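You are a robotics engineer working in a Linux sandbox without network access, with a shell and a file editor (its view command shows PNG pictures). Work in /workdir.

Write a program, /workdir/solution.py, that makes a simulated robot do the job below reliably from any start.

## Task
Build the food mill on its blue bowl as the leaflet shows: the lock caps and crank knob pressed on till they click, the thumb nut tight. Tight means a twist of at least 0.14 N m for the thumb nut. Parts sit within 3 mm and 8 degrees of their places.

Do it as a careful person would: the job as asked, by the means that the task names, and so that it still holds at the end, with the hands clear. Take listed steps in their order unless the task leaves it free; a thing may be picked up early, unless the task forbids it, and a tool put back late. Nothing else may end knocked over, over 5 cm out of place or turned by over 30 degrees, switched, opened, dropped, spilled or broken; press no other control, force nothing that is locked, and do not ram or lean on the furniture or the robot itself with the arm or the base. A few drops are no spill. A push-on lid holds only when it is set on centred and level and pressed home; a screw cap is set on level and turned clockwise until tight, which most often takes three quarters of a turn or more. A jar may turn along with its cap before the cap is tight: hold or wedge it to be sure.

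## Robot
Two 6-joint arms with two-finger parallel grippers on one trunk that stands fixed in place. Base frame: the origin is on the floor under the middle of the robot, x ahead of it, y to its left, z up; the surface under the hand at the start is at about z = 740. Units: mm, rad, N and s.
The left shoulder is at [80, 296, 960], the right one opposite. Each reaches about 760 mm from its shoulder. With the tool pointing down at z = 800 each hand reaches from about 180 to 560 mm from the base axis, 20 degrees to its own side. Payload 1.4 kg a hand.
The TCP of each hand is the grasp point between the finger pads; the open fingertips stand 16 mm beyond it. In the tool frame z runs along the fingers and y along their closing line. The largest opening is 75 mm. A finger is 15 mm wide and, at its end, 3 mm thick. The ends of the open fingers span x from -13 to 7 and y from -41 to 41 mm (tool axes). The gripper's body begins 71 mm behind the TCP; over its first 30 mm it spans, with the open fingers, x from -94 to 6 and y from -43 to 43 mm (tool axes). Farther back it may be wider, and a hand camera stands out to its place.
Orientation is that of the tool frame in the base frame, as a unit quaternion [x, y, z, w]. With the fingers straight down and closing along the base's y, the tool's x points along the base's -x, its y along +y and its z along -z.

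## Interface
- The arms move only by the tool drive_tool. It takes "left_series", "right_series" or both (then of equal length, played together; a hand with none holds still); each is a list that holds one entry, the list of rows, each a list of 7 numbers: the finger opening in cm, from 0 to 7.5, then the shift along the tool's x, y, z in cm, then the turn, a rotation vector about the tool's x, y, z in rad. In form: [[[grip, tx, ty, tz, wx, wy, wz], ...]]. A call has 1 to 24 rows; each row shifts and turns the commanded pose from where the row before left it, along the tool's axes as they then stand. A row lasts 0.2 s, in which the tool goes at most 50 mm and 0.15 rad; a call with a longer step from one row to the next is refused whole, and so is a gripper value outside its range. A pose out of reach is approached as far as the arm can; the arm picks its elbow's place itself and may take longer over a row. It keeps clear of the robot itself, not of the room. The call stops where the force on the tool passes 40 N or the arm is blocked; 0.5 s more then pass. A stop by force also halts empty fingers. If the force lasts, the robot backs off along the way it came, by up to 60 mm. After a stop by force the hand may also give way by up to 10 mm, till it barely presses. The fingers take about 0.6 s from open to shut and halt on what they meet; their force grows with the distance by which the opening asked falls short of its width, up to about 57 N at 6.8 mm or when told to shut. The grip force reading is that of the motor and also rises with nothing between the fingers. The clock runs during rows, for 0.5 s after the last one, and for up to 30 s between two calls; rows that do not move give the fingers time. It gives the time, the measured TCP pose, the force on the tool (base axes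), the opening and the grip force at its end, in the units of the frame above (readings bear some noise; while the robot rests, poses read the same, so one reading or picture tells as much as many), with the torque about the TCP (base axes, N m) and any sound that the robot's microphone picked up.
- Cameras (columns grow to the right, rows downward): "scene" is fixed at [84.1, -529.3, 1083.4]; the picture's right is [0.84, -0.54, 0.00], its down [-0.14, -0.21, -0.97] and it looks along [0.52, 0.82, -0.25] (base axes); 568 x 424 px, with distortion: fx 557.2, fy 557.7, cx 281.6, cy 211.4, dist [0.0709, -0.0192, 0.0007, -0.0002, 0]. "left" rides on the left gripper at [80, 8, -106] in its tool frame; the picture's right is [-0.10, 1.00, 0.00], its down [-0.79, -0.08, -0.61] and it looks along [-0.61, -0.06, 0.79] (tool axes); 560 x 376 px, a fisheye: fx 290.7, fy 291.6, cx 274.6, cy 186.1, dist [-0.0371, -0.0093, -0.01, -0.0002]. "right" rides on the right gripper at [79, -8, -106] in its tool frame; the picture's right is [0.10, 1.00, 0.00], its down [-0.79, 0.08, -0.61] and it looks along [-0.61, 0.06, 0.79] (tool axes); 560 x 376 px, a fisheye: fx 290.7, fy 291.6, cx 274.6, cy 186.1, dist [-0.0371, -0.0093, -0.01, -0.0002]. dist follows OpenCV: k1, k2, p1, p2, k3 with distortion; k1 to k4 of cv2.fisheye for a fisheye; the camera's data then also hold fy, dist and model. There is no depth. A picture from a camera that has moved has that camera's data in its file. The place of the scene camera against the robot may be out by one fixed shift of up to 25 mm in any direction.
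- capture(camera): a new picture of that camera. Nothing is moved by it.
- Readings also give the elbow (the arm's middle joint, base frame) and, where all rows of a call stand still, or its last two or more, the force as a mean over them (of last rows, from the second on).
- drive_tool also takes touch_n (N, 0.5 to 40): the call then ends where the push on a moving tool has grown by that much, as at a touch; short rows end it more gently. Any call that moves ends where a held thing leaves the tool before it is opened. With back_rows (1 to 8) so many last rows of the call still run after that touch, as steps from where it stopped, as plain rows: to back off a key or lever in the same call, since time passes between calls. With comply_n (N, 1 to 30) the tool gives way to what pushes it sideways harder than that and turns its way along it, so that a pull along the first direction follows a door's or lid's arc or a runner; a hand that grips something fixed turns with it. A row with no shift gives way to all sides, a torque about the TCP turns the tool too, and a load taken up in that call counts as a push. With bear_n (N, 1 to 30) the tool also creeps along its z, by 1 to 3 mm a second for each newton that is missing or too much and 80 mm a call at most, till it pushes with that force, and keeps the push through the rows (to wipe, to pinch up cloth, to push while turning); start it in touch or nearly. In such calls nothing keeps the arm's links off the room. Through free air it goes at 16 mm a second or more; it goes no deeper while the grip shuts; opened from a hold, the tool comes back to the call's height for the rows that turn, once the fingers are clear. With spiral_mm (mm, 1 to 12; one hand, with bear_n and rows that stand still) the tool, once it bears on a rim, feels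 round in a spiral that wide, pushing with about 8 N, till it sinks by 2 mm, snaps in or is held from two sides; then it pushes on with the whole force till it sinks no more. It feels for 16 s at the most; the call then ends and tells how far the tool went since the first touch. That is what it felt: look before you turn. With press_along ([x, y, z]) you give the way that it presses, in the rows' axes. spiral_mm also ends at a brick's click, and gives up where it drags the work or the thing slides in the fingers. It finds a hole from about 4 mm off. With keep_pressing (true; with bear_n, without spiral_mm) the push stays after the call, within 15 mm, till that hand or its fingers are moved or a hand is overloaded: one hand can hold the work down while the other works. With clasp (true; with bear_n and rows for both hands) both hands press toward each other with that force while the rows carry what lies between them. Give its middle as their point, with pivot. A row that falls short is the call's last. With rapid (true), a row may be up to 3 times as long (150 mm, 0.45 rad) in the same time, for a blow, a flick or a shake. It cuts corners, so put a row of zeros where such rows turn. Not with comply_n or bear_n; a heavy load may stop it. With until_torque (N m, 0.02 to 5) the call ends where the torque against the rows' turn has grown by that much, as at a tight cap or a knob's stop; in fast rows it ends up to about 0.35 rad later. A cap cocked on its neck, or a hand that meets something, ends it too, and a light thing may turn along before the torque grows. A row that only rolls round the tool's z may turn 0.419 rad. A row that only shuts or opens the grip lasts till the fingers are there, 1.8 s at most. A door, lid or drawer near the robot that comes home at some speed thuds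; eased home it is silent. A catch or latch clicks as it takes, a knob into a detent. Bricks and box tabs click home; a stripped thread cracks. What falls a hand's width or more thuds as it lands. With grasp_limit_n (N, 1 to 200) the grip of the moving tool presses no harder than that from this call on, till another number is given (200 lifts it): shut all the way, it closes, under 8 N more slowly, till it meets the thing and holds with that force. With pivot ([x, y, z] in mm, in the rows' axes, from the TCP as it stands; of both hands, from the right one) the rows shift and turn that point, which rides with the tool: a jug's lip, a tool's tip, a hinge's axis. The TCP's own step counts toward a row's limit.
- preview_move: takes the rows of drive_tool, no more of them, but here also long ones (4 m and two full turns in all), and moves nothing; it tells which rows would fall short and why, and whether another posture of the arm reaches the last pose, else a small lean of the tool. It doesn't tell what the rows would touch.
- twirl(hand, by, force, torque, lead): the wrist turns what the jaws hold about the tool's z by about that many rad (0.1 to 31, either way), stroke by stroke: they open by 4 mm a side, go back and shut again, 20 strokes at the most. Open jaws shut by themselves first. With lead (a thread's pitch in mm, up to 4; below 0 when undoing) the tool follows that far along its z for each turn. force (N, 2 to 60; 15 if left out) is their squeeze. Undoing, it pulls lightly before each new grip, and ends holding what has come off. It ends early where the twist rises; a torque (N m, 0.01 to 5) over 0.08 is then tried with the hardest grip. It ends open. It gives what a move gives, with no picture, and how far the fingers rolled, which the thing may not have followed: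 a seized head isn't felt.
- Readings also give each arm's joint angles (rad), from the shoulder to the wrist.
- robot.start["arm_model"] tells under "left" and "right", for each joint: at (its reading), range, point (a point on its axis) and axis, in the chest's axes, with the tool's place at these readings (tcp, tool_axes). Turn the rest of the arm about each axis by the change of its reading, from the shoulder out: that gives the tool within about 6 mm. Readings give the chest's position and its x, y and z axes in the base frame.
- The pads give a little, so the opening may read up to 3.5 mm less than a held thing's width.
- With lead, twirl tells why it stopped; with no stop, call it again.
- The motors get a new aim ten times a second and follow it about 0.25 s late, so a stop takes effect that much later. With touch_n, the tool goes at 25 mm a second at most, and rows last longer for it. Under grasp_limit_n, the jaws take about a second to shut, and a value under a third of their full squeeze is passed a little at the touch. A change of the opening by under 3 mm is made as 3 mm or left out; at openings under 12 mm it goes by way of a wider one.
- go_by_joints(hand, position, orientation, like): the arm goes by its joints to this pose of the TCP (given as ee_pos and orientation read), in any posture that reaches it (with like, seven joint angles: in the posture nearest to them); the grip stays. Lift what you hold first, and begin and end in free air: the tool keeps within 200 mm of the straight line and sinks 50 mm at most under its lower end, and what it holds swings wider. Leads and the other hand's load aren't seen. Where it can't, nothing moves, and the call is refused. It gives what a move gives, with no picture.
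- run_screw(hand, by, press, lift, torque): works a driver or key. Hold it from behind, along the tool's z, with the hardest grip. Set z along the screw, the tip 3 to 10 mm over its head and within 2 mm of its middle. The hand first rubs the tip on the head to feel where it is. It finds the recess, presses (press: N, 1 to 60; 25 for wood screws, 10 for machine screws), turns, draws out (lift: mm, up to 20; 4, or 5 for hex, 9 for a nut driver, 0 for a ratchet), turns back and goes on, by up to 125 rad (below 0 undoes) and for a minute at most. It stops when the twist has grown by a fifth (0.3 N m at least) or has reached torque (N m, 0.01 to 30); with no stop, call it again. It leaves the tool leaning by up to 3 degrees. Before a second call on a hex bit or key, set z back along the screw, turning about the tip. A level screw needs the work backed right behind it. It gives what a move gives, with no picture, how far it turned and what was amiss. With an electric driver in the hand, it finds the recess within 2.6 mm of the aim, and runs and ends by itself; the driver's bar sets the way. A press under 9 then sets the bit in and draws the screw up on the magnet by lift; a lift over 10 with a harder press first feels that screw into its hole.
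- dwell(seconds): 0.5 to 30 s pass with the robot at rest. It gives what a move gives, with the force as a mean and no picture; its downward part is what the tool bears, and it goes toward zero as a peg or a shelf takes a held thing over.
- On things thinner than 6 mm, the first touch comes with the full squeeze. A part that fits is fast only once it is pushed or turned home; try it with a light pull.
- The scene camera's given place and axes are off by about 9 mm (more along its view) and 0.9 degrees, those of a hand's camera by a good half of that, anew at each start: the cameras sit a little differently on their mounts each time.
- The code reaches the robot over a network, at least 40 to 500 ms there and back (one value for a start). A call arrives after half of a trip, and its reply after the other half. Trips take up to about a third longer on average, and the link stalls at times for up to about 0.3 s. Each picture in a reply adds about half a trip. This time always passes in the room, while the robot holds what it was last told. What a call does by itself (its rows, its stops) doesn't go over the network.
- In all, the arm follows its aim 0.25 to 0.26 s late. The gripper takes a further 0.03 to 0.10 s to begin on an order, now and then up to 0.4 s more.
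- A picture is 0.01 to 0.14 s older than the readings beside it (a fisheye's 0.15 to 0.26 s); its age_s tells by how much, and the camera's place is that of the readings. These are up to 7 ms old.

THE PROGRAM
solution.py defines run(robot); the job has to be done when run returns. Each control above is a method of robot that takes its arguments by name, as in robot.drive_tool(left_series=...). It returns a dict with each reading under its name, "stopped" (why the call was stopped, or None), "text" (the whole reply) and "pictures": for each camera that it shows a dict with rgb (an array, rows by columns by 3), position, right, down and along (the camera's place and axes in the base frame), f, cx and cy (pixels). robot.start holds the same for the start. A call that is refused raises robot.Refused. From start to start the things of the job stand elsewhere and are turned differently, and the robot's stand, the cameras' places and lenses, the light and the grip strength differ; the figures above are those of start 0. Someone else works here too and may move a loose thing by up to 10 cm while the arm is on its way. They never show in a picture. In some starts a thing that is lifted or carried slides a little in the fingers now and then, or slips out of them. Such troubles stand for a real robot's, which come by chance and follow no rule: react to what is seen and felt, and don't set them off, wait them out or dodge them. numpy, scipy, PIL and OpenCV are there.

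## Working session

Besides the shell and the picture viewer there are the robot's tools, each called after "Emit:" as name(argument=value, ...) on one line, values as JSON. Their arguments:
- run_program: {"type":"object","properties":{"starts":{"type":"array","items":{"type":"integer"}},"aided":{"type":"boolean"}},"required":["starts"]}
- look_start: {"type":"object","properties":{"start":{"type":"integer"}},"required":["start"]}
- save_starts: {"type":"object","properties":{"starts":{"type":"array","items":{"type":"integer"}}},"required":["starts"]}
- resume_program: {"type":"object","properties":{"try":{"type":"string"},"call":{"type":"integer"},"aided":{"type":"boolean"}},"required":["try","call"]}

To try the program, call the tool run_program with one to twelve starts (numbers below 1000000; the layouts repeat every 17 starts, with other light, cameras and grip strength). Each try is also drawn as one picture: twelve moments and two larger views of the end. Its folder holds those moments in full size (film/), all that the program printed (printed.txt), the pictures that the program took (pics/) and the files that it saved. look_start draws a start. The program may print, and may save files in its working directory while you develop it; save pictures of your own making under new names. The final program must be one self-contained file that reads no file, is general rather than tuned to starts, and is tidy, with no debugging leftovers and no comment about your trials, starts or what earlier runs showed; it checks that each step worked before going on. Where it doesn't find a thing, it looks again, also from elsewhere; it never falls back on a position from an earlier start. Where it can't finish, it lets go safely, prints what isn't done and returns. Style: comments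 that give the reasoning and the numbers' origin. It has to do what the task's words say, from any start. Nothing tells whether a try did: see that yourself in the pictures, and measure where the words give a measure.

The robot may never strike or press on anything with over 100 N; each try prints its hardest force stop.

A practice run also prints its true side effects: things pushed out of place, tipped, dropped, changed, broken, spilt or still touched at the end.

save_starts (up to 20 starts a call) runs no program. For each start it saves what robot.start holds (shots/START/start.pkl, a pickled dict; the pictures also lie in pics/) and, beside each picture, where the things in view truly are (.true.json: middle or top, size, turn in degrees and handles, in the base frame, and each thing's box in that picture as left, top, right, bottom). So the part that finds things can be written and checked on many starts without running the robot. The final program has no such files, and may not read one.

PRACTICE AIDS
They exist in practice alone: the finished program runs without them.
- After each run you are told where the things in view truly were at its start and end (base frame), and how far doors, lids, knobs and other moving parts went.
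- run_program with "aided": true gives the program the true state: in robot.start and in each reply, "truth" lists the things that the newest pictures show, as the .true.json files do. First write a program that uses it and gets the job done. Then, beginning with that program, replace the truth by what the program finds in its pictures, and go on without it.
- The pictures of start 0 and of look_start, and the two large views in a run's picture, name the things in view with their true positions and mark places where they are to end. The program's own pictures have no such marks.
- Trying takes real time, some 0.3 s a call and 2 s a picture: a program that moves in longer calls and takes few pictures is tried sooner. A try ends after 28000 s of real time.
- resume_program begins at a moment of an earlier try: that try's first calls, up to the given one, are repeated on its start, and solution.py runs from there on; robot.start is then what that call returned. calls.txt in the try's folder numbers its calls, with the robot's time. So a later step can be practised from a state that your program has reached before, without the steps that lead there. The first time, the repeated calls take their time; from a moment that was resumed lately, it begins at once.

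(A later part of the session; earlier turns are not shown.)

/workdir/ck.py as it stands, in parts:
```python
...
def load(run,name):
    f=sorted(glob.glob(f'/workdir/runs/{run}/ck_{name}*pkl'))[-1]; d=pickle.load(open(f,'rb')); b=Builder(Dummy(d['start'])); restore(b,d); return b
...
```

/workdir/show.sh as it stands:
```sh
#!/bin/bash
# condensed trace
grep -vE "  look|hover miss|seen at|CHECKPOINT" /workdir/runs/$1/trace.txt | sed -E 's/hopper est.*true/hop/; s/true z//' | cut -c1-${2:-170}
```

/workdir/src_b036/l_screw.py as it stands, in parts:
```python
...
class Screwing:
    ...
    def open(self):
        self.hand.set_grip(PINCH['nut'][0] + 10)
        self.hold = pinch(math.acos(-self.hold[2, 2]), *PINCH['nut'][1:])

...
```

Emit:
run_program(starts=[166,167,168,169,170,171,172,173,174,175,176,177], aided=true)

```text
start 166: the program ran to its end; ended at 2007 s after 1508 calls; force stops 0; side effects: none; picture: runs/061_start166/film.png
truly, at the start (base frame, mm): mill bowl middle [552.0, 141.0, 771.0], turned -104.0 degrees; mill hopper middle [590.0, 355.0, 786.0], turned -76.0 degrees; sieve disc middle [639.0, -139.0, 754.0], turned 37.0 degrees; mill rotor middle [593.0, -14.0, 790.0], turned -54.0 degrees; rotor spring middle [351.0, -168.0, 750.0], turned 94.0 degrees; spring collar middle [332.0, 415.0, 745.0], turned 42.0 degrees; mill bridge middle [478.0, -90.0, 745.0], turned -169.0 degrees; mill crank middle [403.0, 421.0, 753.0], turned 160.0 degrees; lock cap middle [366.0, 293.0, 748.0], turned 57.0 degrees; lock cap middle [386.0, 73.0, 748.0], turned 105.0 degrees; thumb nut middle [404.0, 211.0, 751.0], turned 48.0 degrees; crank knob middle [349.0, 107.0, 751.0], turned 68.0 degrees; red tin lid middle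 [359.0, -271.0, 746.0], turned -91.0 degrees; annatto tin middle [444.0, -272.0, 764.0], turned -91.0 degrees; orange tin lid middle [358.0, -351.0, 746.0], turned -91.0 degrees; thyme tin middle [443.0, -352.0, 764.0], turned -91.0 degrees
truly, at the end (base frame, mm): mill bowl middle [554.0, 140.0, 771.0], turned -104.0 degrees; mill hopper middle [554.0, 141.0, 830.0], turned -32.0 degrees; sieve disc middle [555.0, 141.0, 801.0], turned 63.0 degrees; mill rotor middle [555.0, 141.0, 840.0], turned 47.0 degrees; mill bridge middle [554.0, 141.0, 860.0], turned 148.0 degrees; mill crank middle [539.0, 123.0, 881.0], turned -133.0 degrees; lock cap middle [616.0, 103.0, 873.0], turned 37.0 degrees; lock cap middle [492.0, 179.0, 873.0], turned 121.0 degrees; thumb nut middle [555.0, 141.0, 890.0], turned 146.0 degrees; crank knob middle [522.0, 105.0, 890.0], turned 160.0 degrees; green tin lid middle [356.0, -431.0, 746.0], turned -91.0 degrees; orange tin lid middle [358.0, -351.0, 746.0], turned -91.0 degrees; chili tin middle [441.0, -432.0, 764.0], turned -91.0 degrees; thyme tin middle [443.0, -352.0, 764.0], turned -91.0 degrees; red tin lid middle [359.0, -271.0, 746.0], turned -91.0 degrees; annatto tin middle [444.0, -272.0, 764.0], turned -91.0 degrees
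Setback: a pose is out of the left arm's reach.
The food mill is built.

start 167: the program ran to its end; ended at 1639 s after 1465 calls; force stops 0; side effects: none; picture: runs/061_start167/film.png
truly, at the start (base frame, mm): mill bowl middle [514.0, 123.0, 771.0], turned -111.0 degrees; mill hopper middle [554.0, 319.0, 786.0], turned -75.0 degrees; sieve disc middle [642.0, -178.0, 754.0], turned 57.0 degrees; mill rotor middle [539.0, -51.0, 790.0], turned -51.0 degrees; rotor spring middle [385.0, 60.0, 750.0], turned -27.0 degrees; spring collar middle [295.0, 62.0, 745.0], turned -55.0 degrees; mill bridge middle [415.0, -156.0, 745.0], turned 93.0 degrees; mill crank middle [350.0, 153.0, 753.0], turned -4.0 degrees; lock cap middle [433.0, -44.0, 748.0], turned 73.0 degrees; lock cap middle [463.0, -251.0, 748.0], turned -43.0 degrees; thumb nut middle [440.0, 237.0, 751.0], turned -65.0 degrees; crank knob middle [299.0, 276.0, 751.0], turned 119.0 degrees; red tin lid middle [324.0, -306.0, 746.0], turned -91.0 degrees; annatto tin middle [409.0, -307.0, 764.0], turned -91.0 degrees; orange tin lid middle [322.0, -386.0, 746.0], turned -91.0 degrees; thyme tin middle [407.0, -387.0, 764.0], turned -91.0 degrees
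truly, at the end (base frame, mm): mill bowl middle [516.0, 124.0, 771.0], turned -113.0 degrees; mill hopper middle [515.0, 124.0, 830.0], turned -42.0 degrees; sieve disc middle [516.0, 124.0, 801.0], turned 81.0 degrees; mill rotor middle [516.0, 124.0, 840.0], turned -152.0 degrees; rotor spring middle [517.0, 124.0, 834.0], turned -133.0 degrees; spring collar middle [517.0, 124.0, 849.0], turned -140.0 degrees; mill bridge middle [516.0, 124.0, 860.0], turned 138.0 degrees; mill crank middle [495.0, 113.0, 881.0], turned -153.0 degrees; lock cap middle [461.0, 173.0, 873.0], turned 91.0 degrees; lock cap middle [569.0, 75.0, 873.0], turned 6.0 degrees; thumb nut middle [516.0, 124.0, 890.0], turned 151.0 degrees; crank knob middle [473.0, 102.0, 890.0], turned 155.0 degrees; orange tin lid middle [322.0, -386.0, 746.0], turned -91.0 degrees; green tin lid middle [321.0, -466.0, 746.0], turned -91.0 degrees; thyme tin middle [407.0, -387.0, 764.0], turned -91.0 degrees; chili tin middle [406.0, -467.0, 764.0], turned -91.0 degrees
The food mill is built.

start 168: the program ran to its end; ended at 1476 s after 1419 calls; force stops 0; side effects: none; picture: runs/061_start168/film.png
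truly, at the start (base frame, mm): mill bowl middle [481.0, 92.0, 771.0], turned -96.0 degrees; mill hopper middle [573.0, 342.0, 786.0], turned 44.0 degrees; sieve disc middle [317.0, -215.0, 754.0], turned 116.0 degrees; mill rotor middle [550.0, -85.0, 790.0], turned -43.0 degrees; rotor spring middle [387.0, -29.0, 750.0], turned 116.0 degrees; spring collar middle [296.0, 334.0, 745.0], turned -30.0 degrees; mill bridge middle [485.0, -134.0, 745.0], turned -35.0 degrees; mill crank middle [399.0, 300.0, 753.0], turned 122.0 degrees; lock cap middle [290.0, 17.0, 748.0], turned 168.0 degrees; lock cap middle [283.0, 124.0, 748.0], turned 7.0 degrees; thumb nut middle [244.0, -102.0, 751.0], turned 38.0 degrees; crank knob middle [331.0, -71.0, 751.0], turned -13.0 degrees; annatto tin middle [373.0, -343.0, 764.0], turned -91.0 degrees; red tin lid middle [288.0, -341.0, 746.0], turned -91.0 degrees; thyme tin middle [372.0, -423.0, 764.0], turned -91.0 degrees; orange tin lid middle [287.0, -421.0, 746.0], turned -91.0 degrees
truly, at the end (base frame, mm): mill bowl middle [481.0, 93.0, 771.0], turned -98.0 degrees; mill hopper middle [481.0, 94.0, 830.0], turned -13.0 degrees; sieve disc middle [481.0, 94.0, 801.0], turned 163.0 degrees; mill rotor middle [481.0, 94.0, 840.0], turned -71.0 degrees; rotor spring middle [481.0, 95.0, 834.0], turned 107.0 degrees; spring collar middle [480.0, 95.0, 849.0], turned -133.0 degrees; mill bridge middle [481.0, 95.0, 860.0], turned -13.0 degrees; mill crank middle [474.0, 117.0, 881.0], turned 106.0 degrees; lock cap middle [410.0, 110.0, 873.0], turned -162.0 degrees; lock cap middle [552.0, 78.0, 873.0], turned 26.0 degrees; thumb nut middle [481.0, 94.0, 890.0], turned 51.0 degrees; crank knob middle [467.0, 141.0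, 890.0], turned 161.0 degrees; thyme tin middle [372.0, -423.0, 764.0], turned -91.0 degrees; orange tin lid middle [287.0, -421.0, 746.0], turned -91.0 degrees; annatto tin middle [373.0, -343.0, 764.0], turned -91.0 degrees; red tin lid middle [288.0, -341.0, 746.0], turned -91.0 degrees
The food mill is built.

start 169: the program ran to its end; ended at 1464 s after 1412 calls; force stops 0; side effects: none; picture: runs/061_start169/film.png
truly, at the start (base frame, mm): mill bowl middle [515.0, 191.0, 771.0], turned -112.0 degrees; mill hopper middle [461.0, 423.0, 786.0], turned -58.0 degrees; sieve disc middle [449.0, -2.0, 754.0], turned 161.0 degrees; mill rotor middle [584.0, 15.0, 790.0], turned -47.0 degrees; rotor spring middle [340.0, 28.0, 750.0], turned -4.0 degrees; spring collar middle [348.0, 214.0, 745.0], turned -105.0 degrees; mill bridge middle [329.0, -112.0, 745.0], turned -147.0 degrees; mill crank middle [371.0, 128.0, 753.0], turned 162.0 degrees; lock cap middle [360.0, 64.0, 748.0], turned -82.0 degrees; lock cap middle [311.0, -3.0, 748.0], turned -27.0 degrees; thumb nut middle [561.0, -130.0, 751.0], turned 154.0 degrees; crank knob middle [325.0, 279.0, 751.0], turned 156.0 degrees; red tin lid middle [324.0, -235.0, 746.0], turned -91.0 degrees; annatto tin middle [409.0, -237.0, 764.0], turned -91.0 degrees; orange tin lid middle [322.0, -315.0, 746.0], turned -91.0 degrees; thyme tin middle [407.0, -317.0, 764.0], turned -91.0 degrees
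truly, at the end (base frame, mm): mill bowl middle [514.0, 191.0, 771.0], turned -112.0 degrees; mill hopper middle [515.0, 190.0, 830.0], turned -32.0 degrees; sieve disc middle [516.0, 191.0, 801.0], turned -176.0 degrees; mill rotor middle [517.0, 191.0, 840.0], turned -79.0 degrees; rotor spring middle [517.0, 192.0, 834.0], turned -23.0 degrees; spring collar middle [517.0, 192.0, 849.0], turned -149.0 degrees; mill bridge middle [516.0, 191.0, 860.0], turned 148.0 degrees; mill crank middle [494.0, 199.0, 881.0], turned 159.0 degrees; lock cap middle [577.0, 152.0, 873.0], turned -57.0 degrees; lock cap middle [453.0, 229.0, 873.0], turned 1.0 degrees; thumb nut middle [517.0, 191.0, 890.0], turned 143.0 degrees; crank knob middle [471.0, 208.0, 890.0], turned 149.0 degrees; green tin lid middle [321.0, -395.0, 746.0], turned -91.0 degrees; chili tin middle [406.0, -397.0, 764.0], turned -91.0 degrees; orange tin lid middle [322.0, -315.0, 746.0], turned -91.0 degrees; thyme tin middle [407.0, -317.0, 764.0], turned -91.0 degrees
The food mill is built.

start 170: the program ran to its end; ended at 1984 s after 1747 calls; force stops 0; side effects: none; picture: runs/061_start170/film.png
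truly, at the start (base frame, mm): mill bowl middle [525.0, 252.0, 771.0], turned -91.0 degrees; mill hopper middle [553.0, 457.0, 786.0], turned -79.0 degrees; sieve disc middle [614.0, -77.0, 754.0], turned -123.0 degrees; mill rotor middle [570.0, 109.0, 790.0], turned -51.0 degrees; rotor spring middle [348.0, 419.0, 750.0], turned 7.0 degrees; spring collar middle [342.0, 238.0, 745.0], turned -31.0 degrees; mill bridge middle [449.0, -15.0, 745.0], turned 49.0 degrees; mill crank middle [382.0, 536.0, 753.0], turned 162.0 degrees; lock cap middle [413.0, 94.0, 748.0], turned 126.0 degrees; lock cap middle [384.0, 294.0, 748.0], turned 119.0 degrees; thumb nut middle [409.0, 190.0, 751.0], turned 179.0 degrees; crank knob middle [300.0, 105.0, 751.0], turned -149.0 degrees; red tin lid middle [324.0, -165.0, 746.0], turned -91.0 degrees; annatto tin middle [409.0, -166.0, 764.0], turned -91.0 degrees; orange tin lid middle [322.0, -245.0, 746.0], turned -91.0 degrees; thyme tin middle [407.0, -246.0, 764.0], turned -91.0 degrees
truly, at the end (base frame, mm): mill bowl middle [526.0, 253.0, 771.0], turned -92.0 degrees; mill hopper middle [526.0, 253.0, 830.0], turned -169.0 degrees; sieve disc middle [525.0, 254.0, 801.0], turned -58.0 degrees; mill rotor middle [525.0, 254.0, 840.0], turned -66.0 degrees; rotor spring middle [525.0, 253.0, 834.0], turned -64.0 degrees; spring collar middle [525.0, 254.0, 849.0], turned -64.0 degrees; mill bridge middle [525.0, 254.0, 860.0], turned 11.0 degrees; mill crank middle [516.0, 276.0, 881.0], turned 113.0 degrees; lock cap middle [454.0, 239.0, 873.0], turned 151.0 degrees; lock cap middle [597.0, 267.0, 873.0], turned 98.0 degrees; thumb nut middle [525.0, 254.0, 890.0], turned 121.0 degrees; crank knob middle [506.0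, 298.0, 890.0], turned -173.0 degrees; green tin lid middle [321.0, -324.0, 746.0], turned -91.0 degrees; chili tin middle [406.0, -326.0, 764.0], turned -91.0 degrees; spacer tube middle [318.0, -544.0, 765.0], turned -91.0 degrees; basil tin middle [403.0, -546.0, 766.0], turned -91.0 degrees
Setback: the right arm was stopped: stopped in row 4 (right hand): the held thing left the tool; the commanded pose is now the measured one.
Setback: the disc can't be made out in the fingers.
Setback: the left arm was stopped: stopped in row 5 (left hand): the held thing left the tool; the commanded pose is now the measured one.
Setback: the left arm was stopped: stopped in row 5 (left hand): the held thing left the tool; the commanded pose is now the measured one.
The food mill is built.

start 171: the program ran to its end; ended at 1450 s after 1300 calls; force stops 0; side effects: none; picture: runs/061_start171/film.png
truly, at the start (base frame, mm): mill bowl middle [517.0, 151.0, 771.0], turned -95.0 degrees; mill hopper middle [565.0, 402.0, 786.0], turned 151.0 degrees; sieve disc middle [661.0, -114.0, 754.0], turned 120.0 degrees; mill rotor middle [565.0, -28.0, 790.0], turned -34.0 degrees; rotor spring middle [371.0, 309.0, 750.0], turned 60.0 degrees; spring collar middle [420.0, 287.0, 745.0], turned -24.0 degrees; mill bridge middle [427.0, -141.0, 745.0], turned 49.0 degrees; mill crank middle [360.0, 448.0, 753.0], turned -118.0 degrees; lock cap middle [476.0, 21.0, 748.0], turned 60.0 degrees; lock cap middle [336.0, 255.0, 748.0], turned 20.0 degrees; thumb nut middle [386.0, -106.0, 751.0], turned -135.0 degrees; crank knob middle [358.0, 53.0, 751.0], turned 75.0 degrees; green tin lid middle [356.0, -431.0, 746.0], turned -91.0 degrees; orange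 tin lid middle [358.0, -351.0, 746.0], turned -91.0 degrees; chili tin middle [441.0, -432.0, 764.0], turned -91.0 degrees; thyme tin middle [443.0, -352.0, 764.0], turned -91.0 degrees
truly, at the end (base frame, mm): mill bowl middle [517.0, 150.0, 771.0], turned -96.0 degrees; mill hopper middle [518.0, 150.0, 830.0], turned 148.0 degrees; sieve disc middle [519.0, 151.0, 801.0], turned 174.0 degrees; mill rotor middle [520.0, 150.0, 840.0], turned -61.0 degrees; spring collar middle [520.0, 151.0, 849.0], turned -84.0 degrees; mill bridge middle [519.0, 150.0, 860.0], turned -32.0 degrees; mill crank middle [508.0, 171.0, 881.0], turned 119.0 degrees; lock cap middle [457.0, 189.0, 873.0], turned 71.0 degrees; lock cap middle [580.0, 111.0, 873.0], turned 16.0 degrees; thumb nut middle [520.0, 150.0, 890.0], turned -130.0 degrees; crank knob middle [496.0, 192.0, 890.0], turned 167.0 degrees; green tin lid middle [356.0, -431.0, 746.0], turned -91.0 degrees; orange tin lid middle [358.0, -351.0, 746.0], turned -91.0 degrees; chili tin middle [441.0, -432.0, 764.0], turned -91.0 degrees; thyme tin middle [443.0, -352.0, 764.0], turned -91.0 degrees; red tin lid middle [359.0, -271.0, 746.0], turned -91.0 degrees
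The food mill is built.

start 172: the program ran to its end; ended at 1944 s after 1648 calls; force stops 0; side effects: none; picture: runs/061_start172/film.png
truly, at the start (base frame, mm): mill bowl middle [560.0, 146.0, 771.0], turned -91.0 degrees; mill hopper middle [589.0, 351.0, 786.0], turned -79.0 degrees; sieve disc middle [653.0, -117.0, 754.0], turned -83.0 degrees; mill rotor middle [598.0, 11.0, 790.0], turned -51.0 degrees; rotor spring middle [368.0, 372.0, 750.0], turned -2.0 degrees; spring collar middle [459.0, 418.0, 745.0], turned -98.0 degrees; mill bridge middle [492.0, -75.0, 745.0], turned -120.0 degrees; mill crank middle [473.0, 244.0, 753.0], turned 38.0 degrees; lock cap middle [326.0, -90.0, 748.0], turned -162.0 degrees; lock cap middle [584.0, -70.0, 748.0], turned -166.0 degrees; thumb nut middle [526.0, -172.0, 751.0], turned -27.0 degrees; crank knob middle [404.0, 297.0, 751.0], turned 10.0 degrees; red tin lid middle [359.0, -271.0, 746.0], turned -91.0 degrees; annatto tin middle [444.0, -272.0, 764.0], turned -91.0 degrees; orange tin lid middle [358.0, -351.0, 746.0], turned -91.0 degrees; thyme tin middle [443.0, -352.0, 764.0], turned -91.0 degrees
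truly, at the end (base frame, mm): mill bowl middle [564.0, 146.0, 771.0], turned -92.0 degrees; mill hopper middle [564.0, 147.0, 830.0], turned 177.0 degrees; sieve disc middle [565.0, 147.0, 801.0], turned -37.0 degrees; mill rotor middle [564.0, 147.0, 840.0], turned -135.0 degrees; rotor spring middle [565.0, 147.0, 834.0], turned -120.0 degrees; spring collar middle [565.0, 147.0, 849.0], turned 144.0 degrees; mill bridge middle [565.0, 147.0, 860.0], turned 177.0 degrees; mill crank middle [548.0, 129.0, 881.0], turned -134.0 degrees; lock cap middle [491.0, 152.0, 873.0], turned -118.0 degrees; lock cap middle [637.0, 143.0, 873.0], turned -156.0 degrees; thumb nut middle [564.0, 147.0, 890.0], turned -80.0 degrees; crank knob middle [531.0, 112.0, 890.0], turned 175.0 degrees; green tin lid middle [356.0, -431.0, 746.0], turned -91.0 degrees; orange tin lid middle [358.0, -351.0, 746.0], turned -91.0 degrees; chili tin middle [441.0, -432.0, 764.0], turned -91.0 degrees; thyme tin middle [443.0, -352.0, 764.0], turned -91.0 degrees
The food mill is built.

start 173: the program ran to its end; ended at 1835 s after 1495 calls; force stops 0; side effects: none; picture: runs/061_start173/film.png
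truly, at the start (base frame, mm): mill bowl middle [527.0, 228.0, 771.0], turned 48.0 degrees; mill hopper middle [629.0, 386.0, 786.0], turned -13.0 degrees; sieve disc middle [715.0, -166.0, 754.0], turned -44.0 degrees; mill rotor middle [639.0, -33.0, 790.0], turned -86.0 degrees; rotor spring middle [440.0, 148.0, 750.0], turned 22.0 degrees; spring collar middle [395.0, 298.0, 745.0], turned -112.0 degrees; mill bridge middle [444.0, -101.0, 745.0], turned 52.0 degrees; mill crank middle [435.0, 378.0, 753.0], turned 120.0 degrees; lock cap middle [442.0, -175.0, 748.0], turned -172.0 degrees; lock cap middle [425.0, 200.0, 748.0], turned -131.0 degrees; thumb nut middle [456.0, 59.0, 751.0], turned -114.0 degrees; crank knob middle [536.0, -6.0, 751.0], turned -46.0 degrees; red tin lid middle [430.0, -271.0, 746.0], turned -91.0 degrees; annatto tin middle [515.0, -272.0, 764.0], turned -91.0 degrees; orange tin lid middle [428.0, -351.0, 746.0], turned -91.0 degrees; thyme tin middle [513.0, -352.0, 764.0], turned -91.0 degrees
truly, at the end (base frame, mm): mill bowl middle [528.0, 227.0, 771.0], turned 48.0 degrees; mill hopper middle [528.0, 227.0, 830.0], turned -27.0 degrees; sieve disc middle [529.0, 228.0, 801.0], turned -16.0 degrees; mill rotor middle [528.0, 228.0, 840.0], turned -87.0 degrees; rotor spring middle [529.0, 227.0, 834.0], turned 17.0 degrees; mill bridge middle [529.0, 228.0, 860.0], turned 153.0 degrees; mill crank middle [527.0, 252.0, 881.0], turned 91.0 degrees; lock cap middle [593.0, 194.0, 873.0], turned -126.0 degrees; lock cap middle [463.0, 261.0, 873.0], turned -131.0 degrees; thumb nut middle [528.0, 228.0, 890.0], turned -113.0 degrees; crank knob middle [527.0, 276.0, 890.0], turned 175.0 degrees; green tin lid middle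 [427.0, -431.0, 746.0], turned -91.0 degrees; orange tin lid middle [428.0, -351.0, 746.0], turned -91.0 degrees; red tin lid middle [430.0, -271.0, 746.0], turned -91.0 degrees; chili tin middle [512.0, -432.0, 764.0], turned -91.0 degrees; thyme tin middle [513.0, -352.0, 764.0], turned -91.0 degrees
The food mill is built.

start 174: the program ran to its end; ended at 2710 s after 1768 calls; force stops 0; side effects: none; picture: runs/061_start174/film.png
truly, at the start (base frame, mm): mill bowl middle [561.0, 209.0, 771.0], turned -68.0 degrees; mill hopper middle [624.0, 386.0, 786.0], turned -79.0 degrees; sieve disc middle [636.0, -104.0, 754.0], turned 42.0 degrees; mill rotor middle [495.0, -54.0, 790.0], turned -135.0 degrees; rotor spring middle [502.0, 317.0, 750.0], turned 2.0 degrees; spring collar middle [494.0, 79.0, 745.0], turned -9.0 degrees; mill bridge middle [404.0, -101.0, 745.0], turned 138.0 degrees; mill crank middle [410.0, 323.0, 753.0], turned -44.0 degrees; lock cap middle [415.0, 51.0, 748.0], turned -160.0 degrees; lock cap middle [558.0, -2.0, 748.0], turned -54.0 degrees; thumb nut middle [465.0, 137.0, 751.0], turned -6.0 degrees; crank knob middle [512.0, 28.0, 751.0], turned 144.0 degrees; red tin lid middle [394.0, -235.0, 746.0], turned -91.0 degrees; annatto tin middle [479.0, -237.0, 764.0], turned -91.0 degrees; orange tin lid middle [393.0, -315.0, 746.0], turned -91.0 degrees; thyme tin middle [478.0, -317.0, 764.0], turned -91.0 degrees
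truly, at the end (base frame, mm): mill bowl middle [567.0, 207.0, 771.0], turned -75.0 degrees; mill hopper middle [566.0, 207.0, 830.0], turned 179.0 degrees; sieve disc middle [567.0, 208.0, 801.0], turned 34.0 degrees; mill rotor middle [567.0, 208.0, 840.0], turned 166.0 degrees; rotor spring middle [566.0, 208.0, 834.0], turned -130.0 degrees; spring collar middle [567.0, 209.0, 849.0], turned -98.0 degrees; mill bridge middle [567.0, 208.0, 860.0], turned 180.0 degrees; mill crank middle [551.0, 190.0, 881.0], turned -131.0 degrees; lock cap middle [493.0, 208.0, 873.0], turned -160.0 degrees; lock cap middle [639.0, 207.0, 873.0], turned -37.0 degrees; thumb nut middle [567.0, 208.0, 890.0], turned -145.0 degrees; crank knob middle [535.0, 172.0, 890.0], turned -149.0 degrees; green tin lid middle [392.0, -395.0, 746.0], turned -91.0 degrees; orange tin lid middle [393.0, -315.0, 746.0], turned -91.0 degrees; chili tin middle [477.0, -397.0, 764.0], turned -91.0 degrees; thyme tin middle [478.0, -317.0, 764.0], turned -91.0 degrees
The food mill is built.

start 175: the program ran to its end; ended at 1676 s after 1568 calls; force stops 0; side effects: none; picture: runs/061_start175/film.png
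truly, at the start (base frame, mm): mill bowl middle [539.0, 165.0, 771.0], turned -91.0 degrees; mill hopper middle [480.0, 399.0, 786.0], turned -154.0 degrees; sieve disc middle [656.0, -142.0, 754.0], turned 159.0 degrees; mill rotor middle [609.0, 1.0, 790.0], turned -47.0 degrees; rotor spring middle [398.0, 203.0, 750.0], turned 82.0 degrees; spring collar middle [324.0, 353.0, 745.0], turned 41.0 degrees; mill bridge middle [451.0, -49.0, 745.0], turned -106.0 degrees; mill crank middle [350.0, 283.0, 753.0], turned 42.0 degrees; lock cap middle [364.0, 111.0, 748.0], turned -169.0 degrees; lock cap middle [348.0, -31.0, 748.0], turned -107.0 degrees; thumb nut middle [357.0, -118.0, 751.0], turned -101.0 degrees; crank knob middle [334.0, 78.0, 751.0], turned 106.0 degrees; red tin lid middle [359.0, -271.0, 746.0], turned -91.0 degrees; annatto tin middle [444.0, -272.0, 764.0], turned -91.0 degrees; orange tin lid middle [358.0, -351.0, 746.0], turned -91.0 degrees; thyme tin middle [443.0, -352.0, 764.0], turned -91.0 degrees
truly, at the end (base frame, mm): mill bowl middle [528.0, 192.0, 771.0], turned -60.0 degrees; mill hopper middle [527.0, 192.0, 830.0], turned -179.0 degrees; sieve disc middle [528.0, 192.0, 801.0], turned -128.0 degrees; mill rotor middle [529.0, 192.0, 840.0], turned -176.0 degrees; rotor spring middle [529.0, 192.0, 834.0], turned -43.0 degrees; spring collar middle [528.0, 192.0, 849.0], turned -121.0 degrees; mill bridge middle [528.0, 192.0, 860.0], turned 1.0 degrees; mill crank middle [505.0, 190.0, 881.0], turned -177.0 degrees; lock cap middle [454.0, 191.0, 873.0], turned 163.0 degrees; lock cap middle [600.0, 193.0, 873.0], turned -57.0 degrees; thumb nut middle [529.0, 192.0, 890.0], turned 152.0 degrees; crank knob middle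 [480.0, 189.0, 890.0], turned 179.0 degrees; green tin lid middle [356.0, -431.0, 746.0], turned -91.0 degrees; orange tin lid middle [358.0, -351.0, 746.0], turned -91.0 degrees; chili tin middle [441.0, -432.0, 764.0], turned -91.0 degrees; thyme tin middle [443.0, -352.0, 764.0], turned -91.0 degrees
Setback: the collar is not where it was seen.
Setback: a pose is out of the left arm's reach.
The food mill is built.

start 176: the program ran to its end; ended at 2028 s after 1479 calls; force stops 0; side effects: none; picture: runs/061_start176/film.png
truly, at the start (base frame, mm): mill bowl middle [533.0, 149.0, 771.0], turned -98.0 degrees; mill hopper middle [609.0, 393.0, 786.0], turned 26.0 degrees; sieve disc middle [615.0, -153.0, 754.0], turned 49.0 degrees; mill rotor middle [632.0, -22.0, 790.0], turned -49.0 degrees; rotor spring middle [451.0, 306.0, 750.0], turned 145.0 degrees; spring collar middle [372.0, 106.0, 745.0], turned -70.0 degrees; mill bridge middle [461.0, -33.0, 745.0], turned -93.0 degrees; mill crank middle [381.0, 242.0, 753.0], turned 179.0 degrees; lock cap middle [486.0, -138.0, 748.0], turned 135.0 degrees; lock cap middle [516.0, -162.0, 748.0], turned -57.0 degrees; thumb nut middle [490.0, -200.0, 751.0], turned -153.0 degrees; crank knob middle [372.0, 38.0, 751.0], turned -61.0 degrees; green tin lid middle [356.0, -431.0, 746.0], turned -91.0 degrees; orange tin lid middle [358.0, -351.0, 746.0], turned -91.0 degrees; chili tin middle [441.0, -432.0, 764.0], turned -91.0 degrees; spacer tube middle [353.0, -651.0, 765.0], turned -91.0 degrees
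truly, at the end (base frame, mm): mill bowl middle [536.0, 149.0, 771.0], turned -101.0 degrees; mill hopper middle [537.0, 148.0, 830.0], turned -10.0 degrees; sieve disc middle [538.0, 148.0, 801.0], turned 82.0 degrees; mill rotor middle [539.0, 148.0, 840.0], turned -89.0 degrees; rotor spring middle [539.0, 148.0, 834.0], turned 85.0 degrees; spring collar middle [539.0, 148.0, 849.0], turned -96.0 degrees; mill bridge middle [538.0, 148.0, 860.0], turned 170.0 degrees; mill crank middle [518.0, 160.0, 881.0], turned 148.0 degrees; lock cap middle [465.0, 161.0, 873.0], turned 153.0 degrees; lock cap middle [609.0, 136.0, 873.0], turned -36.0 degrees; thumb nut middle [539.0, 148.0, 890.0], turned -161.0 degrees; crank knob middle [497.0, 173.0, 890.0], turned 174.0 degrees; green tin lid middle [356.0, -431.0, 746.0], turned -91.0 degrees; orange tin lid middle [358.0, -351.0, 746.0], turned -91.0 degrees; chili tin middle [441.0, -432.0, 764.0], turned -91.0 degrees; thyme tin middle [443.0, -352.0, 764.0], turned -91.0 degrees
Setback: the spring is not where it was seen.
The food mill is built.

start 177: the program ran to its end; ended at 1879 s after 1431 calls; force stops 0; side effects: none; picture: runs/061_start177/film.png
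truly, at the start (base frame, mm): mill bowl middle [488.0, 225.0, 771.0], turned -104.0 degrees; mill hopper middle [546.0, 453.0, 786.0], turned 45.0 degrees; sieve disc middle [574.0, -86.0, 754.0], turned 67.0 degrees; mill rotor middle [528.0, 81.0, 790.0], turned -51.0 degrees; rotor spring middle [313.0, 345.0, 750.0], turned -172.0 degrees; spring collar middle [399.0, 399.0, 745.0], turned -108.0 degrees; mill bridge middle [410.0, 3.0, 745.0], turned -101.0 degrees; mill crank middle [420.0, 349.0, 753.0], turned 55.0 degrees; lock cap middle [477.0, -100.0, 748.0], turned 41.0 degrees; lock cap middle [262.0, 109.0, 748.0], turned 75.0 degrees; thumb nut middle [345.0, 111.0, 751.0], turned 18.0 degrees; crank knob middle [390.0, 483.0, 751.0], turned -162.0 degrees; red tin lid middle [288.0, -200.0, 746.0], turned -91.0 degrees; annatto tin middle [373.0, -201.0, 764.0], turned -91.0 degrees; orange tin lid middle [287.0, -280.0, 746.0], turned -91.0 degrees; thyme tin middle [372.0, -281.0, 764.0], turned -91.0 degrees
truly, at the end (base frame, mm): mill bowl middle [488.0, 228.0, 771.0], turned -106.0 degrees; mill hopper middle [487.0, 229.0, 830.0], turned 1.0 degrees; sieve disc middle [487.0, 230.0, 801.0], turned 117.0 degrees; mill rotor middle [488.0, 230.0, 840.0], turned 159.0 degrees; rotor spring middle [488.0, 229.0, 834.0], turned 1.0 degrees; spring collar middle [487.0, 229.0, 849.0], turned 67.0 degrees; mill bridge middle [487.0, 229.0, 860.0], turned 1.0 degrees; mill crank middle [470.0, 214.0, 881.0], turned -141.0 degrees; lock cap middle [415.0, 228.0, 873.0], turned 70.0 degrees; lock cap middle [560.0, 230.0, 873.0], turned 120.0 degrees; thumb nut middle [488.0, 230.0, 890.0], turned -128.0 degrees; crank knob middle [451.0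, 199.0, 890.0], turned 167.0 degrees; chili tin middle [371.0, -361.0, 764.0], turned -91.0 degrees; green tin lid middle [286.0, -360.0, 746.0], turned -91.0 degrees; thyme tin middle [372.0, -281.0, 764.0], turned -91.0 degrees; orange tin lid middle [287.0, -280.0, 746.0], turned -91.0 degrees
The food mill is built.
```

```bash
cd /workdir; grep -B7 -A7 "SETBACK a pose" runs/061_start166/trace.txt | cut -c1-170; echo; ./show.sh 061_start175 140 | grep -nE "SETBACK|SEARCH|==|mill |SURPR|!!" | head -50; grep -B9 -A3 "SETBACK a pose" runs/061_start175/trace.txt | cut -c1-170
```

```text
[1177]  left knob est [510.1 117.5 890.3] y-25 t1.6 z874.6 true [515 114 890] y147 t1 z873 | hopper est [548.2 145.  830.3] y149 t0.2 z784.2 true [554 141 830] y-32 t0 z7
[1182]   look l bow:0.73! hop:0.72 bri:0.74
[1184]   look l bow:0.65 hop:0.73 bri:0.80
[1188]   look l bow:0.63! hop:0.76 bri:0.77
[1188]  crank askew -9.4 (true -11) crank -145/-146 rotor -135/45 sd 0.4 nut-rot 98
[1192]   look l bow:0.81! hop:0.78 bri:0.83 kno:0.68
[1195]   look l bow:0.85 hop:0.82 bri:0.82 kno:0.67
[1203] SETBACK a pose is out of the left arm's reach
[1203] WITHDRAW left None False
[1207] WITHDRAW right None False
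[1211] == knob
[1211] CHECKPOINT 11_1211 call 1464 cpu 80 peak 243 MB clock [1955.8]
[1215]   look l bow:0.72 hop:0.76 bri:0.73
[1217]   look l bow:0.88 hop:0.76 bri:0.73
[1217]  mill hopper est [549.7 143.5 830.3] y149 t0.2 z784.2 true [554 141 830] y-32 t0 z784

2:[21] == hopper
3:[24]  mill bowl est [539.3 164.3 770.6] y-2 t0.2 z739.6 true [539 165 771] y-91 t0 z740
8:[90] == disc
16:[181] == rotor
21:[248] == spring
23:[257]   SURPRISE l spring
24:[259]   SURPRISE l crank
27:[305]   !! ['the left tool went since the first touch: [-3.8, 1.2, -28.2]', 'stopped in row 2 (left hand): it sank and bears again, or is he
30:[331]   !! ['the left tool went since the first touch: [0.3, -0.1, -8.3]', 'stopped in row 2 (left hand): it sank and bears again, or is hel
33:[338] == collar
35:[348] SETBACK the collar is not where it was seen
38:[356] == collar
39:[361]  mill hop [540 165 830] y162 t0 z784
40:[361] SEARCH collar
46:[448] == bridge
47:[453]  mill hop [540 165 830] y162 t0 z784
52:[518] == cap
56:[576]   !! ['heard: snap']
59:[584] == cap
62:[619]   SURPRISE r cap
63:[638]   SURPRISE r cap
65:[649]   !! ['the left tool went since the first touch: [0.5, -7.4, -1.1]']
67:[661]   SURPRISE l hopper
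68:[673] SETBACK a pose is out of the left arm's reach
72:[693] == cap
73:[698]  mill hop [528 193 830] y-177 t0 z784
74:[698] SEARCH cap
79:[745]   !! ['heard: snap']
82:[751] == crank
86:[801]   !! ['the left tool went since the first touch: [-1.1, 1.8, -9.7]', 'stopped in row 2 (left hand): it sank and bears again, or is hel
89:[808] == nut
100:[897]   SURPRISE l bridge
128:[1187] == knob
132:[1216]   SURPRISE l bridge
133:[1232]   SURPRISE l bridge
135:[1256]   !! ['heard: snap']
[659]   hover miss [-1.   0.7  0.8] F [-3.47  1.26 -0.95]
[661]   SURPRISE l hopper
[661]   look l bow:0.68! bri:0.74 cra:0.00! hop:0.86 cap:0.58
[663]   look r bow:0.87! bri:0.89 cra:0.89 hop:0.78 cap:0.38!
[663]   seen at [-72.3   0.9  95. ] tilt 1.3 play -0.07
[670]   hover miss [ 0.7 -0.6 -0.3] F [ 5.12 -1.64 -0.28]
[671]   look l bow:0.61! bri:0.76 cra:0.00! hop:0.86 cap:0.59
[673]   look r bow:0.96! bri:0.88 cra:0.85 hop:0.78 cap:0.36!
[673]   seen at [-73.   -0.4  96.2] tilt 4.4 play -0.18
[673] SETBACK a pose is out of the left arm's reach
[673] WITHDRAW left cap False
[676]   look l bow:0.58! hop:0.85 bri:0.76 cra:0.00! cap:0.76
[678]   look l bow:0.00! hop:0.00! bri:0.00! cra:0.79 cap:0.67
```

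```bash
cd /workdir && ./show.sh 061_start170 150 | sed -n 1,75p
```

```text
[22] survey front 262 wall 598 missing []
[22] == hopper
[26]  mill bowl est [525.3 253.3 770.8] y-6 t0.2 z739.8 true [525 252 771] y-91 t0 z740
[29]  pick left pitch 30 hop [553 457 786] y-79 t0 z740
[43]  picked left open 3.2 slid [0.5 0.4 0.1 0.1 0.9 1.1]
[67]  lower hopper -> 0.9 at [-0.6 -2.3 -1.1] F [-2.33  0.25  5.97]
[73]  left hop [525 251 830] y-168 t0 z784
[73] == disc
[78]  pick right pitch 34 disc est [615.9 -77.4 753.9] y1 t0.4 z739.7 true [614 -77 754] y-123 t0 z740
[93]   !! ['stopped in row 4 (right hand): the held thing left the tool; the commanded pose is now the measured one']
[93] SETBACK the right arm was stopped: stopped in row 4 (right hand): the held thing left the tool; the commanded pose is now the measured one
[93] WITHDRAW left None False
[97] WITHDRAW right disc False
[101] == disc
[108]  mill hop [525 251 830] y-168 t0 z784
[108] SEARCH disc
[117]  find True disc est [621.2 -77.7 754.3] y0 t0.1 z740.0 true [619 -77 754] y-125 t0 z740
[118]  pick right pitch 34 disc est [621.2 -77.7 754.3] y0 t0.1 z740.0 true [619 -77 754] y-125 t0 z740
[132] SETBACK the disc can't be made out in the fingers
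[132] WITHDRAW left None False
[133]   !! ['stopped in row 1 (right hand): the held thing left the tool; the commanded pose is now the measured one']
[136] WITHDRAW right disc False
[140] == disc
[147]  mill hop [525 251 830] y-168 t0 z784
[147] SEARCH disc
[157]  find True disc est [620.5 -79.5 754.2] y-0 t0.1 z740.0 true [618 -78 754] y-124 t0 z740
[158]  pick right pitch 34 disc est [620.5 -79.5 754.2] y-0 t0.1 z740.0 true [618 -78 754] y-124 t0 z740
[172]  picked right open 10.6 slid [-1.3 -0.3 -0.2 -0.   0.2  0. ]
[179]  lower disc -> 2.3 at [ 2.2  1.9 -0.4] F [-3.41 -3.61 10.05]
[186]  pick left pitch 22 disc est [361.2  20.8 754.3] y29 t0.0 z740.0 true [361  24 754] y-95 t0 z740
[199]  picked left open 10.8 slid [-0.2  0.3 -0.5  0.2 -0.2 -0. ]
[228]  lower disc -> 1.5 at [ 1.2  0.6 -1. ] F [-0.4  -0.53  6.72]
[235]  left disc est [524.3 249.3 802. ] y73 t0.6 z787.7 true [525 251 801] y-53 t0 z787 | hop [524 252 830] y-168 t0 z784
[235] == rotor
[240]  pick left pitch 22 rotor est [569.7 106.5 789.5] y129 t0.5 z740.0 true [570 109 790] y-51 t0 z740
[257]  picked left open 9.9 slid [ 1.4  1.   1.   0.4 -0.7  0.4]
[258]   !! ['stopped in row 5 (left hand): the held thing left the tool; the commanded pose is now the measured one']
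[258] SETBACK the left arm was stopped: stopped in row 5 (left hand): the held thing left the tool; the commanded pose is now the measured one
[258] WITHDRAW left rotor False
[262] WITHDRAW right None False
[266] == rotor
[273]  mill hop [524 252 830] y-168 t0 z784
[273] SEARCH rotor
[283]  find True rotor est [572.5 103.2 789.4] y134 t0.1 z739.9 true [573 106 790] y-45 t0 z740
[290]  pick left pitch 22 rotor est [572.9 105.5 789.5] y134 t0.2 z740.0 true [573 106 790] y-45 t0 z740
[306]  picked left open 9.9 slid [ 0.3  0.3  0.8  0.3 -0.5  0.6]
[355]  lower rotor -> 0.3 at [ 1.5  0.1 -2.6] F [ 0.8  -0.47  8.66]
[362]  left rotor est [524.8 249.4 840. ] y148 t0.0 z790.5 true [525 251 840] y-32 t0 z790 | hop [524 252 830] y-168 t0 z784
[362] == spring
[366]  pick left pitch 22 spring est [345.9 416.2 749.9] y1 t0.0 z740.0 true [348 419 750] y7 t0 z740
[379]  picked left open 14.5 slid [-0.5 -0.5  0.2 -1.4  2.3 -0. ]
[409]  lower spring -> 45.2 at [ 0.  -0.2 43.5] F [-1.12 -0.36  4.88]
[410]   !! ['the left tool went since the first touch: [-4.6, -1.6, -33.6]', 'stopped in row 2 (left hand): it sank and bears again, or is held from t
[410]  feel spring -> 12.1 at [-4.  -2.7 10.6] F [-0.55  0.45  4.93]
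[434]   SURPRISE r spring
[452]  lower spring -> 0.1 at [-0.2 -0.3 -1.5] F [-1.65  0.3   4.97]
[459]  left spring est [525.4 248.3 834.5] y-34 t0.1 z824.6 true [526 250 834] y-33 t0 z824 | hop [526 251 830] y-168 t0 z784
[459] == collar
[464]  pick left pitch 22 collar est [340.7 235.9 745.1] y10 t0.0 z740.1 true [342 238 745] y-31 t0 z740
[484]  picked left open 20.7 slid [ 1.8 -0.6 -0.2  0.2  0.3 -0.1]
[529]  lower collar -> 0.4 at [-0.4 -0.2 -2.2] F [-0.27  0.21  7.38]
[536]  left collar est [525.3 248.  849.7] y10 t0.2 z844.7 true [525 250 849] y-31 t0 z844 | hop [526 251 830] y-168 t0 z784
[536] == bridge
[543]  mill hop [526 251 830] y-168 t0 z784
[545]  pick left pitch 22 bridge est [449.2 -17.4 745.3] y49 t0.2 z740.3 true [449 -15 745] y49 t0 z740
[558]  picked left open 20.0 slid [-1.  -0.  -0.8  0.3  0.6 -0. ]
[586]   SURPRISE l hopper
[612]  lower bridge -> 0.7 at [ 0.1 -0.9 -0.6] F [-1.54  0.43  4.27]
[618]  left bridge est [525.8 250.8 860.5] y12 t0.1 z855.4 true [526 251 860] y12 t0 z855 | hop [526 251 830] y-168 t0 z784
[618] == cap
[622]  pick left pitch 28 cap est [382.5 291.8 748.1] y1 t0.0 z739.9 true [384 294 748] y119 t0 z740
[636]  picked left open 15.9 slid [ 0.8  0.1 -0.2 -0.2  0.5 -0. ]
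[688]  lower cap -> 1.8 at [ 0.7  1.  -0.2] F [ 1.26 -0.4   6.07]
[689]   !! ['heard: snap']
[690]  pressed True [[1.81, -0.32, 0.88], [1.26, -0.4, 6.07], [2.14, -0.19, 11.2], [-2.96, -0.06, -0.03]]
```

```bash
cd /workdir && awk '/\[584\] == cap/,/\[698\]  mill/' runs/061_start175/trace.txt | cut -c1-190; python - <<'E'
import pickle,numpy as np
L=pickle.load(open('/workdir/runs/061_start175/log.pkl','rb'))['log']
for i in range(600,700):
    n,k,r=L[i]
    t={x['name']:x for x in r.get('truth',[])}
    f=lambda n:(t[n]['centre'],t[n]['yaw'],t[n]['tilt']) if n in t else None
    if n=='capture': print(i,k['camera'],f('mill bowl'),f('mill hopper'))
E
```

```text
[584] == cap
[584] CHECKPOINT 8_584 call 749 cpu 61 peak 227 MB clock [729.2]
[587]   look l bow:0.71 hop:0.91 bri:0.00! kno:0.94 cap:0.83
[587]  pick left pitch 22 cap est [362.5 109.8 748.5] y4 t0.1 z740.3 true [364 111 748] y-169 t0 z740
[591]   look l bow:0.76 hop:0.66 bri:0.00! cra:0.79 cap:0.82
[593]   look l bow:0.57 hop:0.00! bri:0.00! cra:0.76 cap:0.80
[598]   look l bow:0.76 hop:0.51! bri:0.00! cra:0.73 cap:0.79
[598]  picked left open 15.8 slid [-0.6 -0.1 -1.1 -0.1  2.3 -0. ]
[600]   look l bow:0.85 bri:0.79 hop:0.80 cap:0.81
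[604]   look r bow:0.97! bri:0.91 cra:0.91 hop:0.75 cap:0.93
[607]   look l bow:0.80 bri:0.76 hop:0.82 cap:0.74
[609]   look r bow:1.00! bri:0.86 cra:0.93 hop:0.78 cap:0.86
[609]   seen at [-72.6   0.3 102.3] tilt 1.9 play -0.04
[616]   hover miss [-0.9  0.2 -0.3] F [-0.65 -0.33 -1.45]
[617]   look l bow:0.86 bri:0.75 hop:0.81 cap:0.60
[619]   SURPRISE r cap
[619]   look r bow:1.00! bri:0.88 cra:0.94 hop:0.81 cap:0.73
[619]   seen at [-71.5   0.4  92.4] tilt 3.0 play 0.13
[626]   hover miss [-0.6 -0.3 -1.4] F [ 2.06 -0.99  0.65]
[628]   look l bow:0.84 bri:0.79 hop:0.83 cap:0.67
[630]   look r bow:0.90 bri:0.89 cra:0.91 hop:0.81 cap:0.86
[630]   seen at [-75.9  -0.4  95.8] tilt 1.5 play 0.08
[635]   hover miss [ 0.3 -0.2 -0.1] F [ 2.09 -0.04 -0.68]
[636]   look l bow:0.76 bri:0.74 hop:0.83 cap:0.55
[638]   SURPRISE r cap
[638]   look r bow:1.00! bri:0.88 cra:0.91 hop:0.80 cap:0.76
[638]   seen at [-68.7  -0.3  92.9] tilt 14.2 play -0.14
[646]   hover miss [-1.1  0.6 -2.5] F [ 3.61 -0.64  0.35]
[648]  lower cap -> 12.0 at [-1.6  0.8  9.8] F [ 2.99 -0.71  7.76]
[649]   !! ['the left tool went since the first touch: [0.5, -7.4, -1.1]']
[649]  feel cap -> 10.2 at [-0.8 -6.7  8.7] F [0.02 0.58 6.3 ]
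[651]   look l bow:0.61 bri:0.81 hop:0.79 cap:0.59
[652]   look r bow:0.85 bri:0.85 cra:0.89 hop:0.79 cap:0.34!
[652]   seen at [-78.8  -4.2 102.6] tilt 9.0 play 0.13
[659]   hover miss [-1.   0.7  0.8] F [-3.47  1.26 -0.95]
[661]   SURPRISE l hopper
[661]   look l bow:0.68! bri:0.74 cra:0.00! hop:0.86 cap:0.58
[663]   look r bow:0.87! bri:0.89 cra:0.89 hop:0.78 cap:0.38!
[663]   seen at [-72.3   0.9  95. ] tilt 1.3 play -0.07
[670]   hover miss [ 0.7 -0.6 -0.3] F [ 5.12 -1.64 -0.28]
[671]   look l bow:0.61! bri:0.76 cra:0.00! hop:0.86 cap:0.59
[673]   look r bow:0.96! bri:0.88 cra:0.85 hop:0.78 cap:0.36!
[673]   seen at [-73.   -0.4  96.2] tilt 4.4 play -0.18
[673] SETBACK a pose is out of the left arm's reach
[673] WITHDRAW left cap False
[676]   look l bow:0.58! hop:0.85 bri:0.76 cra:0.00! cap:0.76
[678]   look l bow:0.00! hop:0.00! bri:0.00! cra:0.79 cap:0.67
[685]   hover miss [ 1.2 -0.6 -0.3] F [ 3.63 -1.95  2.85]
[686]  lower cap -> 6.5 at [ 0.9 -0.4  5.1] F [ 4.17 -1.7   7.47]
[689] WITHDRAW right None False
[693] == cap
[693] CHECKPOINT 8_693 call 880 cpu 69 peak 229 MB clock [878.0]
[696]   look l bow:0.38! hop:0.27! bri:0.24!
[698]   look l bow:0.89 hop:0.73 bri:0.26! cra:0.00!
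[698]  mill hopper est [527.1 191.2 830.2] y2 t0.2 z784.1 true [528 193 830] y-177 t0 z784
602 right ([539.0, 165.0, 771.0], -91.0, 0) ([540.0, 165.0, 830.0], 162.0, 0)
603 right ([539.0, 165.0, 771.0], -91.0, 0) ([540.0, 165.0, 830.0], 162.0, 0)
605 left ([539.0, 165.0, 771.0], -91.0, 0) ([540.0, 165.0, 830.0], 162.0, 0)
606 left ([539.0, 165.0, 771.0], -91.0, 0) ([540.0, 165.0, 830.0], 162.0, 0)
607 right ([539.0, 165.0, 771.0], -91.0, 0) ([540.0, 165.0, 830.0], 162.0, 0)
608 right ([539.0, 165.0, 771.0], -91.0, 0) ([540.0, 165.0, 830.0], 162.0, 0)
616 left ([539.0, 165.0, 771.0], -91.0, 0) ([540.0, 165.0, 830.0], 162.0, 0)
617 right ([539.0, 165.0, 771.0], -91.0, 0) ([540.0, 165.0, 830.0], 162.0, 0)
618 right ([539.0, 165.0, 771.0], -91.0, 0) ([540.0, 165.0, 830.0], 162.0, 0)
626 left ([539.0, 165.0, 771.0], -91.0, 0) ([540.0, 165.0, 830.0], 162.0, 0)
627 left ([539.0, 165.0, 771.0], -91.0, 0) ([540.0, 165.0, 830.0], 162.0, 0)
628 right ([539.0, 165.0, 771.0], -91.0, 0) ([540.0, 165.0, 830.0], 162.0, 0)
629 right ([539.0, 165.0, 771.0], -91.0, 0) ([540.0, 165.0, 830.0], 162.0, 0)
635 left ([539.0, 165.0, 771.0], -91.0, 0) ([540.0, 165.0, 830.0], 162.0, 0)
636 right ([539.0, 165.0, 771.0], -91.0, 0) ([540.0, 165.0, 830.0], 162.0, 0)
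637 right ([539.0, 165.0, 771.0], -91.0, 0) ([540.0, 165.0, 830.0], 162.0, 0)
650 left ([539.0, 165.0, 771.0], -90.0, 0) ([539.0, 166.0, 830.0], 164.0, 0)
651 right ([539.0, 165.0, 771.0], -90.0, 0) ([539.0, 166.0, 830.0], 164.0, 0)
659 left ([539.0, 165.0, 771.0], -90.0, 0) ([538.0, 166.0, 830.0], 163.0, 0)
660 left ([539.0, 165.0, 771.0], -90.0, 0) ([538.0, 166.0, 830.0], 163.0, 0)
661 right ([539.0, 165.0, 771.0], -90.0, 0) ([538.0, 166.0, 830.0], 163.0, 0)
662 right ([539.0, 165.0, 771.0], -90.0, 0) ([538.0, 166.0, 830.0], 163.0, 0)
670 left ([538.0, 165.0, 771.0], -90.0, 0) ([538.0, 166.0, 830.0], 163.0, 0)
671 right ([538.0, 165.0, 771.0], -90.0, 0) ([538.0, 166.0, 830.0], 163.0, 0)
672 right ([538.0, 165.0, 771.0], -90.0, 0) ([538.0, 166.0, 830.0], 163.0, 0)
675 left ([538.0, 165.0, 771.0], -90.0, 0) ([537.0, 166.0, 830.0], 163.0, 0)
677 left ([529.0, 191.0, 771.0], -56.0, 0) ([529.0, 190.0, 830.0], -162.0, 0)
695 left ([528.0, 192.0, 771.0], -59.0, 0) ([528.0, 193.0, 830.0], -177.0, 0)
697 left ([528.0, 192.0, 771.0], -59.0, 0) ([528.0, 193.0, 830.0], -177.0, 0)
699 left ([528.0, 192.0, 771.0], -59.0, 0) ([528.0, 193.0, 830.0], -177.0, 0)
```

```bash
cd /workdir && python - <<'E'
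import pickle,numpy as np
L=pickle.load(open('/workdir/runs/061_start175/log.pkl','rb'))['log']
for i in range(668,680):
    n,k,r=L[i]
    print(i,n,[ (a,len(b[0]) if 'series' in a else b) for a,b in k.items()],r.get('left_ee_pos'),r.get('right_ee_pos'),r.get('left_wrist_force'),r.get('right_wrist_force'),r.get('stopped'),r.get('heard'))
E
cat ov.py; ls runs/061_start175/ov | awk '$0>"0606" && $0<"0680"' | tr '\n' ' '
```

```text
668 drive_tool [('left_series', 3)] [473.7, 183.7, 897.4] [404.8, 105.8, 914.6] [5.3, -1.2, -0.3] [-0.4, 0.1, 0.8] None None
669 drive_tool [('left_series', 3)] [473.2, 183.9, 898.9] [404.9, 105.9, 914.7] [5.4, -0.7, -0.5] [0.8, -0.5, 0.5] None None
670 capture [('camera', 'left')] None None None None None None
671 capture [('camera', 'right')] None None None None None None
672 capture [('camera', 'right')] None None None None None None
673 drive_tool [('left_series', 2)] [473.4, 183.9, 899.1] [404.9, 105.8, 914.7] [1.5, -0.1, 1.0] [0.3, -0.4, 0.9] None None
674 drive_tool [('right_series', 20)] [473.3, 184.0, 899.0] [319.5, -410.8, 922.7] [3.1, -0.8, 0.5] [2.7, -0.9, -0.5] None None
675 capture [('camera', 'left')] None None None None None None
676 drive_tool [('left_series', 21)] [365.5, 109.8, 793.5] [316.1, -409.4, 922.6] [-0.5, 0.2, 1.2] [1.4, -1.2, 0.8] None None
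677 capture [('camera', 'left')] None None None None None None
678 drive_tool [('left_series', 10)] [367.4, 108.5, 763.8] [316.0, -409.3, 922.6] [-2.6, 2.3, 3.6] [1.5, 0.2, 0.8] None None
679 drive_tool [('left_series', 3)] [367.9, 108.6, 763.9] [316.0, -409.3, 922.6] [2.2, -0.6, 3.6] [1.3, 0.5, 0.0] None None
import sys,glob,cv2,numpy as np
run=sys.argv[1]; ims=[]; full=sys.argv[2]=='f'
for n in sys.argv[2+full:]:
    f=glob.glob(f'/workdir/runs/{run}/ov/%04d_*.jpg'%int(n))[0]; im=cv2.imread(f)
    im=cv2.resize(im[:,40:1080],None,fx=.66,fy=.66,interpolation=cv2.INTER_AREA) if full else im[0:500,230:890].copy()
    cv2.putText(im,n,(5,20),0,.7,(0,0,255),2); ims.append(im)
k=min(len(ims),2) if len(ims)<=4 else 3
while len(ims)%k: ims.append(ims[0]*0)
im=np.vstack([np.hstack(ims[i:i+k]) for i in range(0,len(ims),k)])
if k==3: im=cv2.resize(im,None,fx=.7,fy=.7,interpolation=cv2.INTER_AREA)
cv2.imwrite('/workdir/v/a.png',im)
0607_left.jpg 0609_right.jpg 0617_left.jpg 0619_right.jpg 0628_left.jpg 0630_right.jpg 0636_left.jpg 0638_right.jpg 0651_left.jpg 0652_right.jpg 0661_left.jpg 0663_right.jpg 0671_left.jpg 0673_right.jpg 0676_left.jpg 0678_left.jpg 
```

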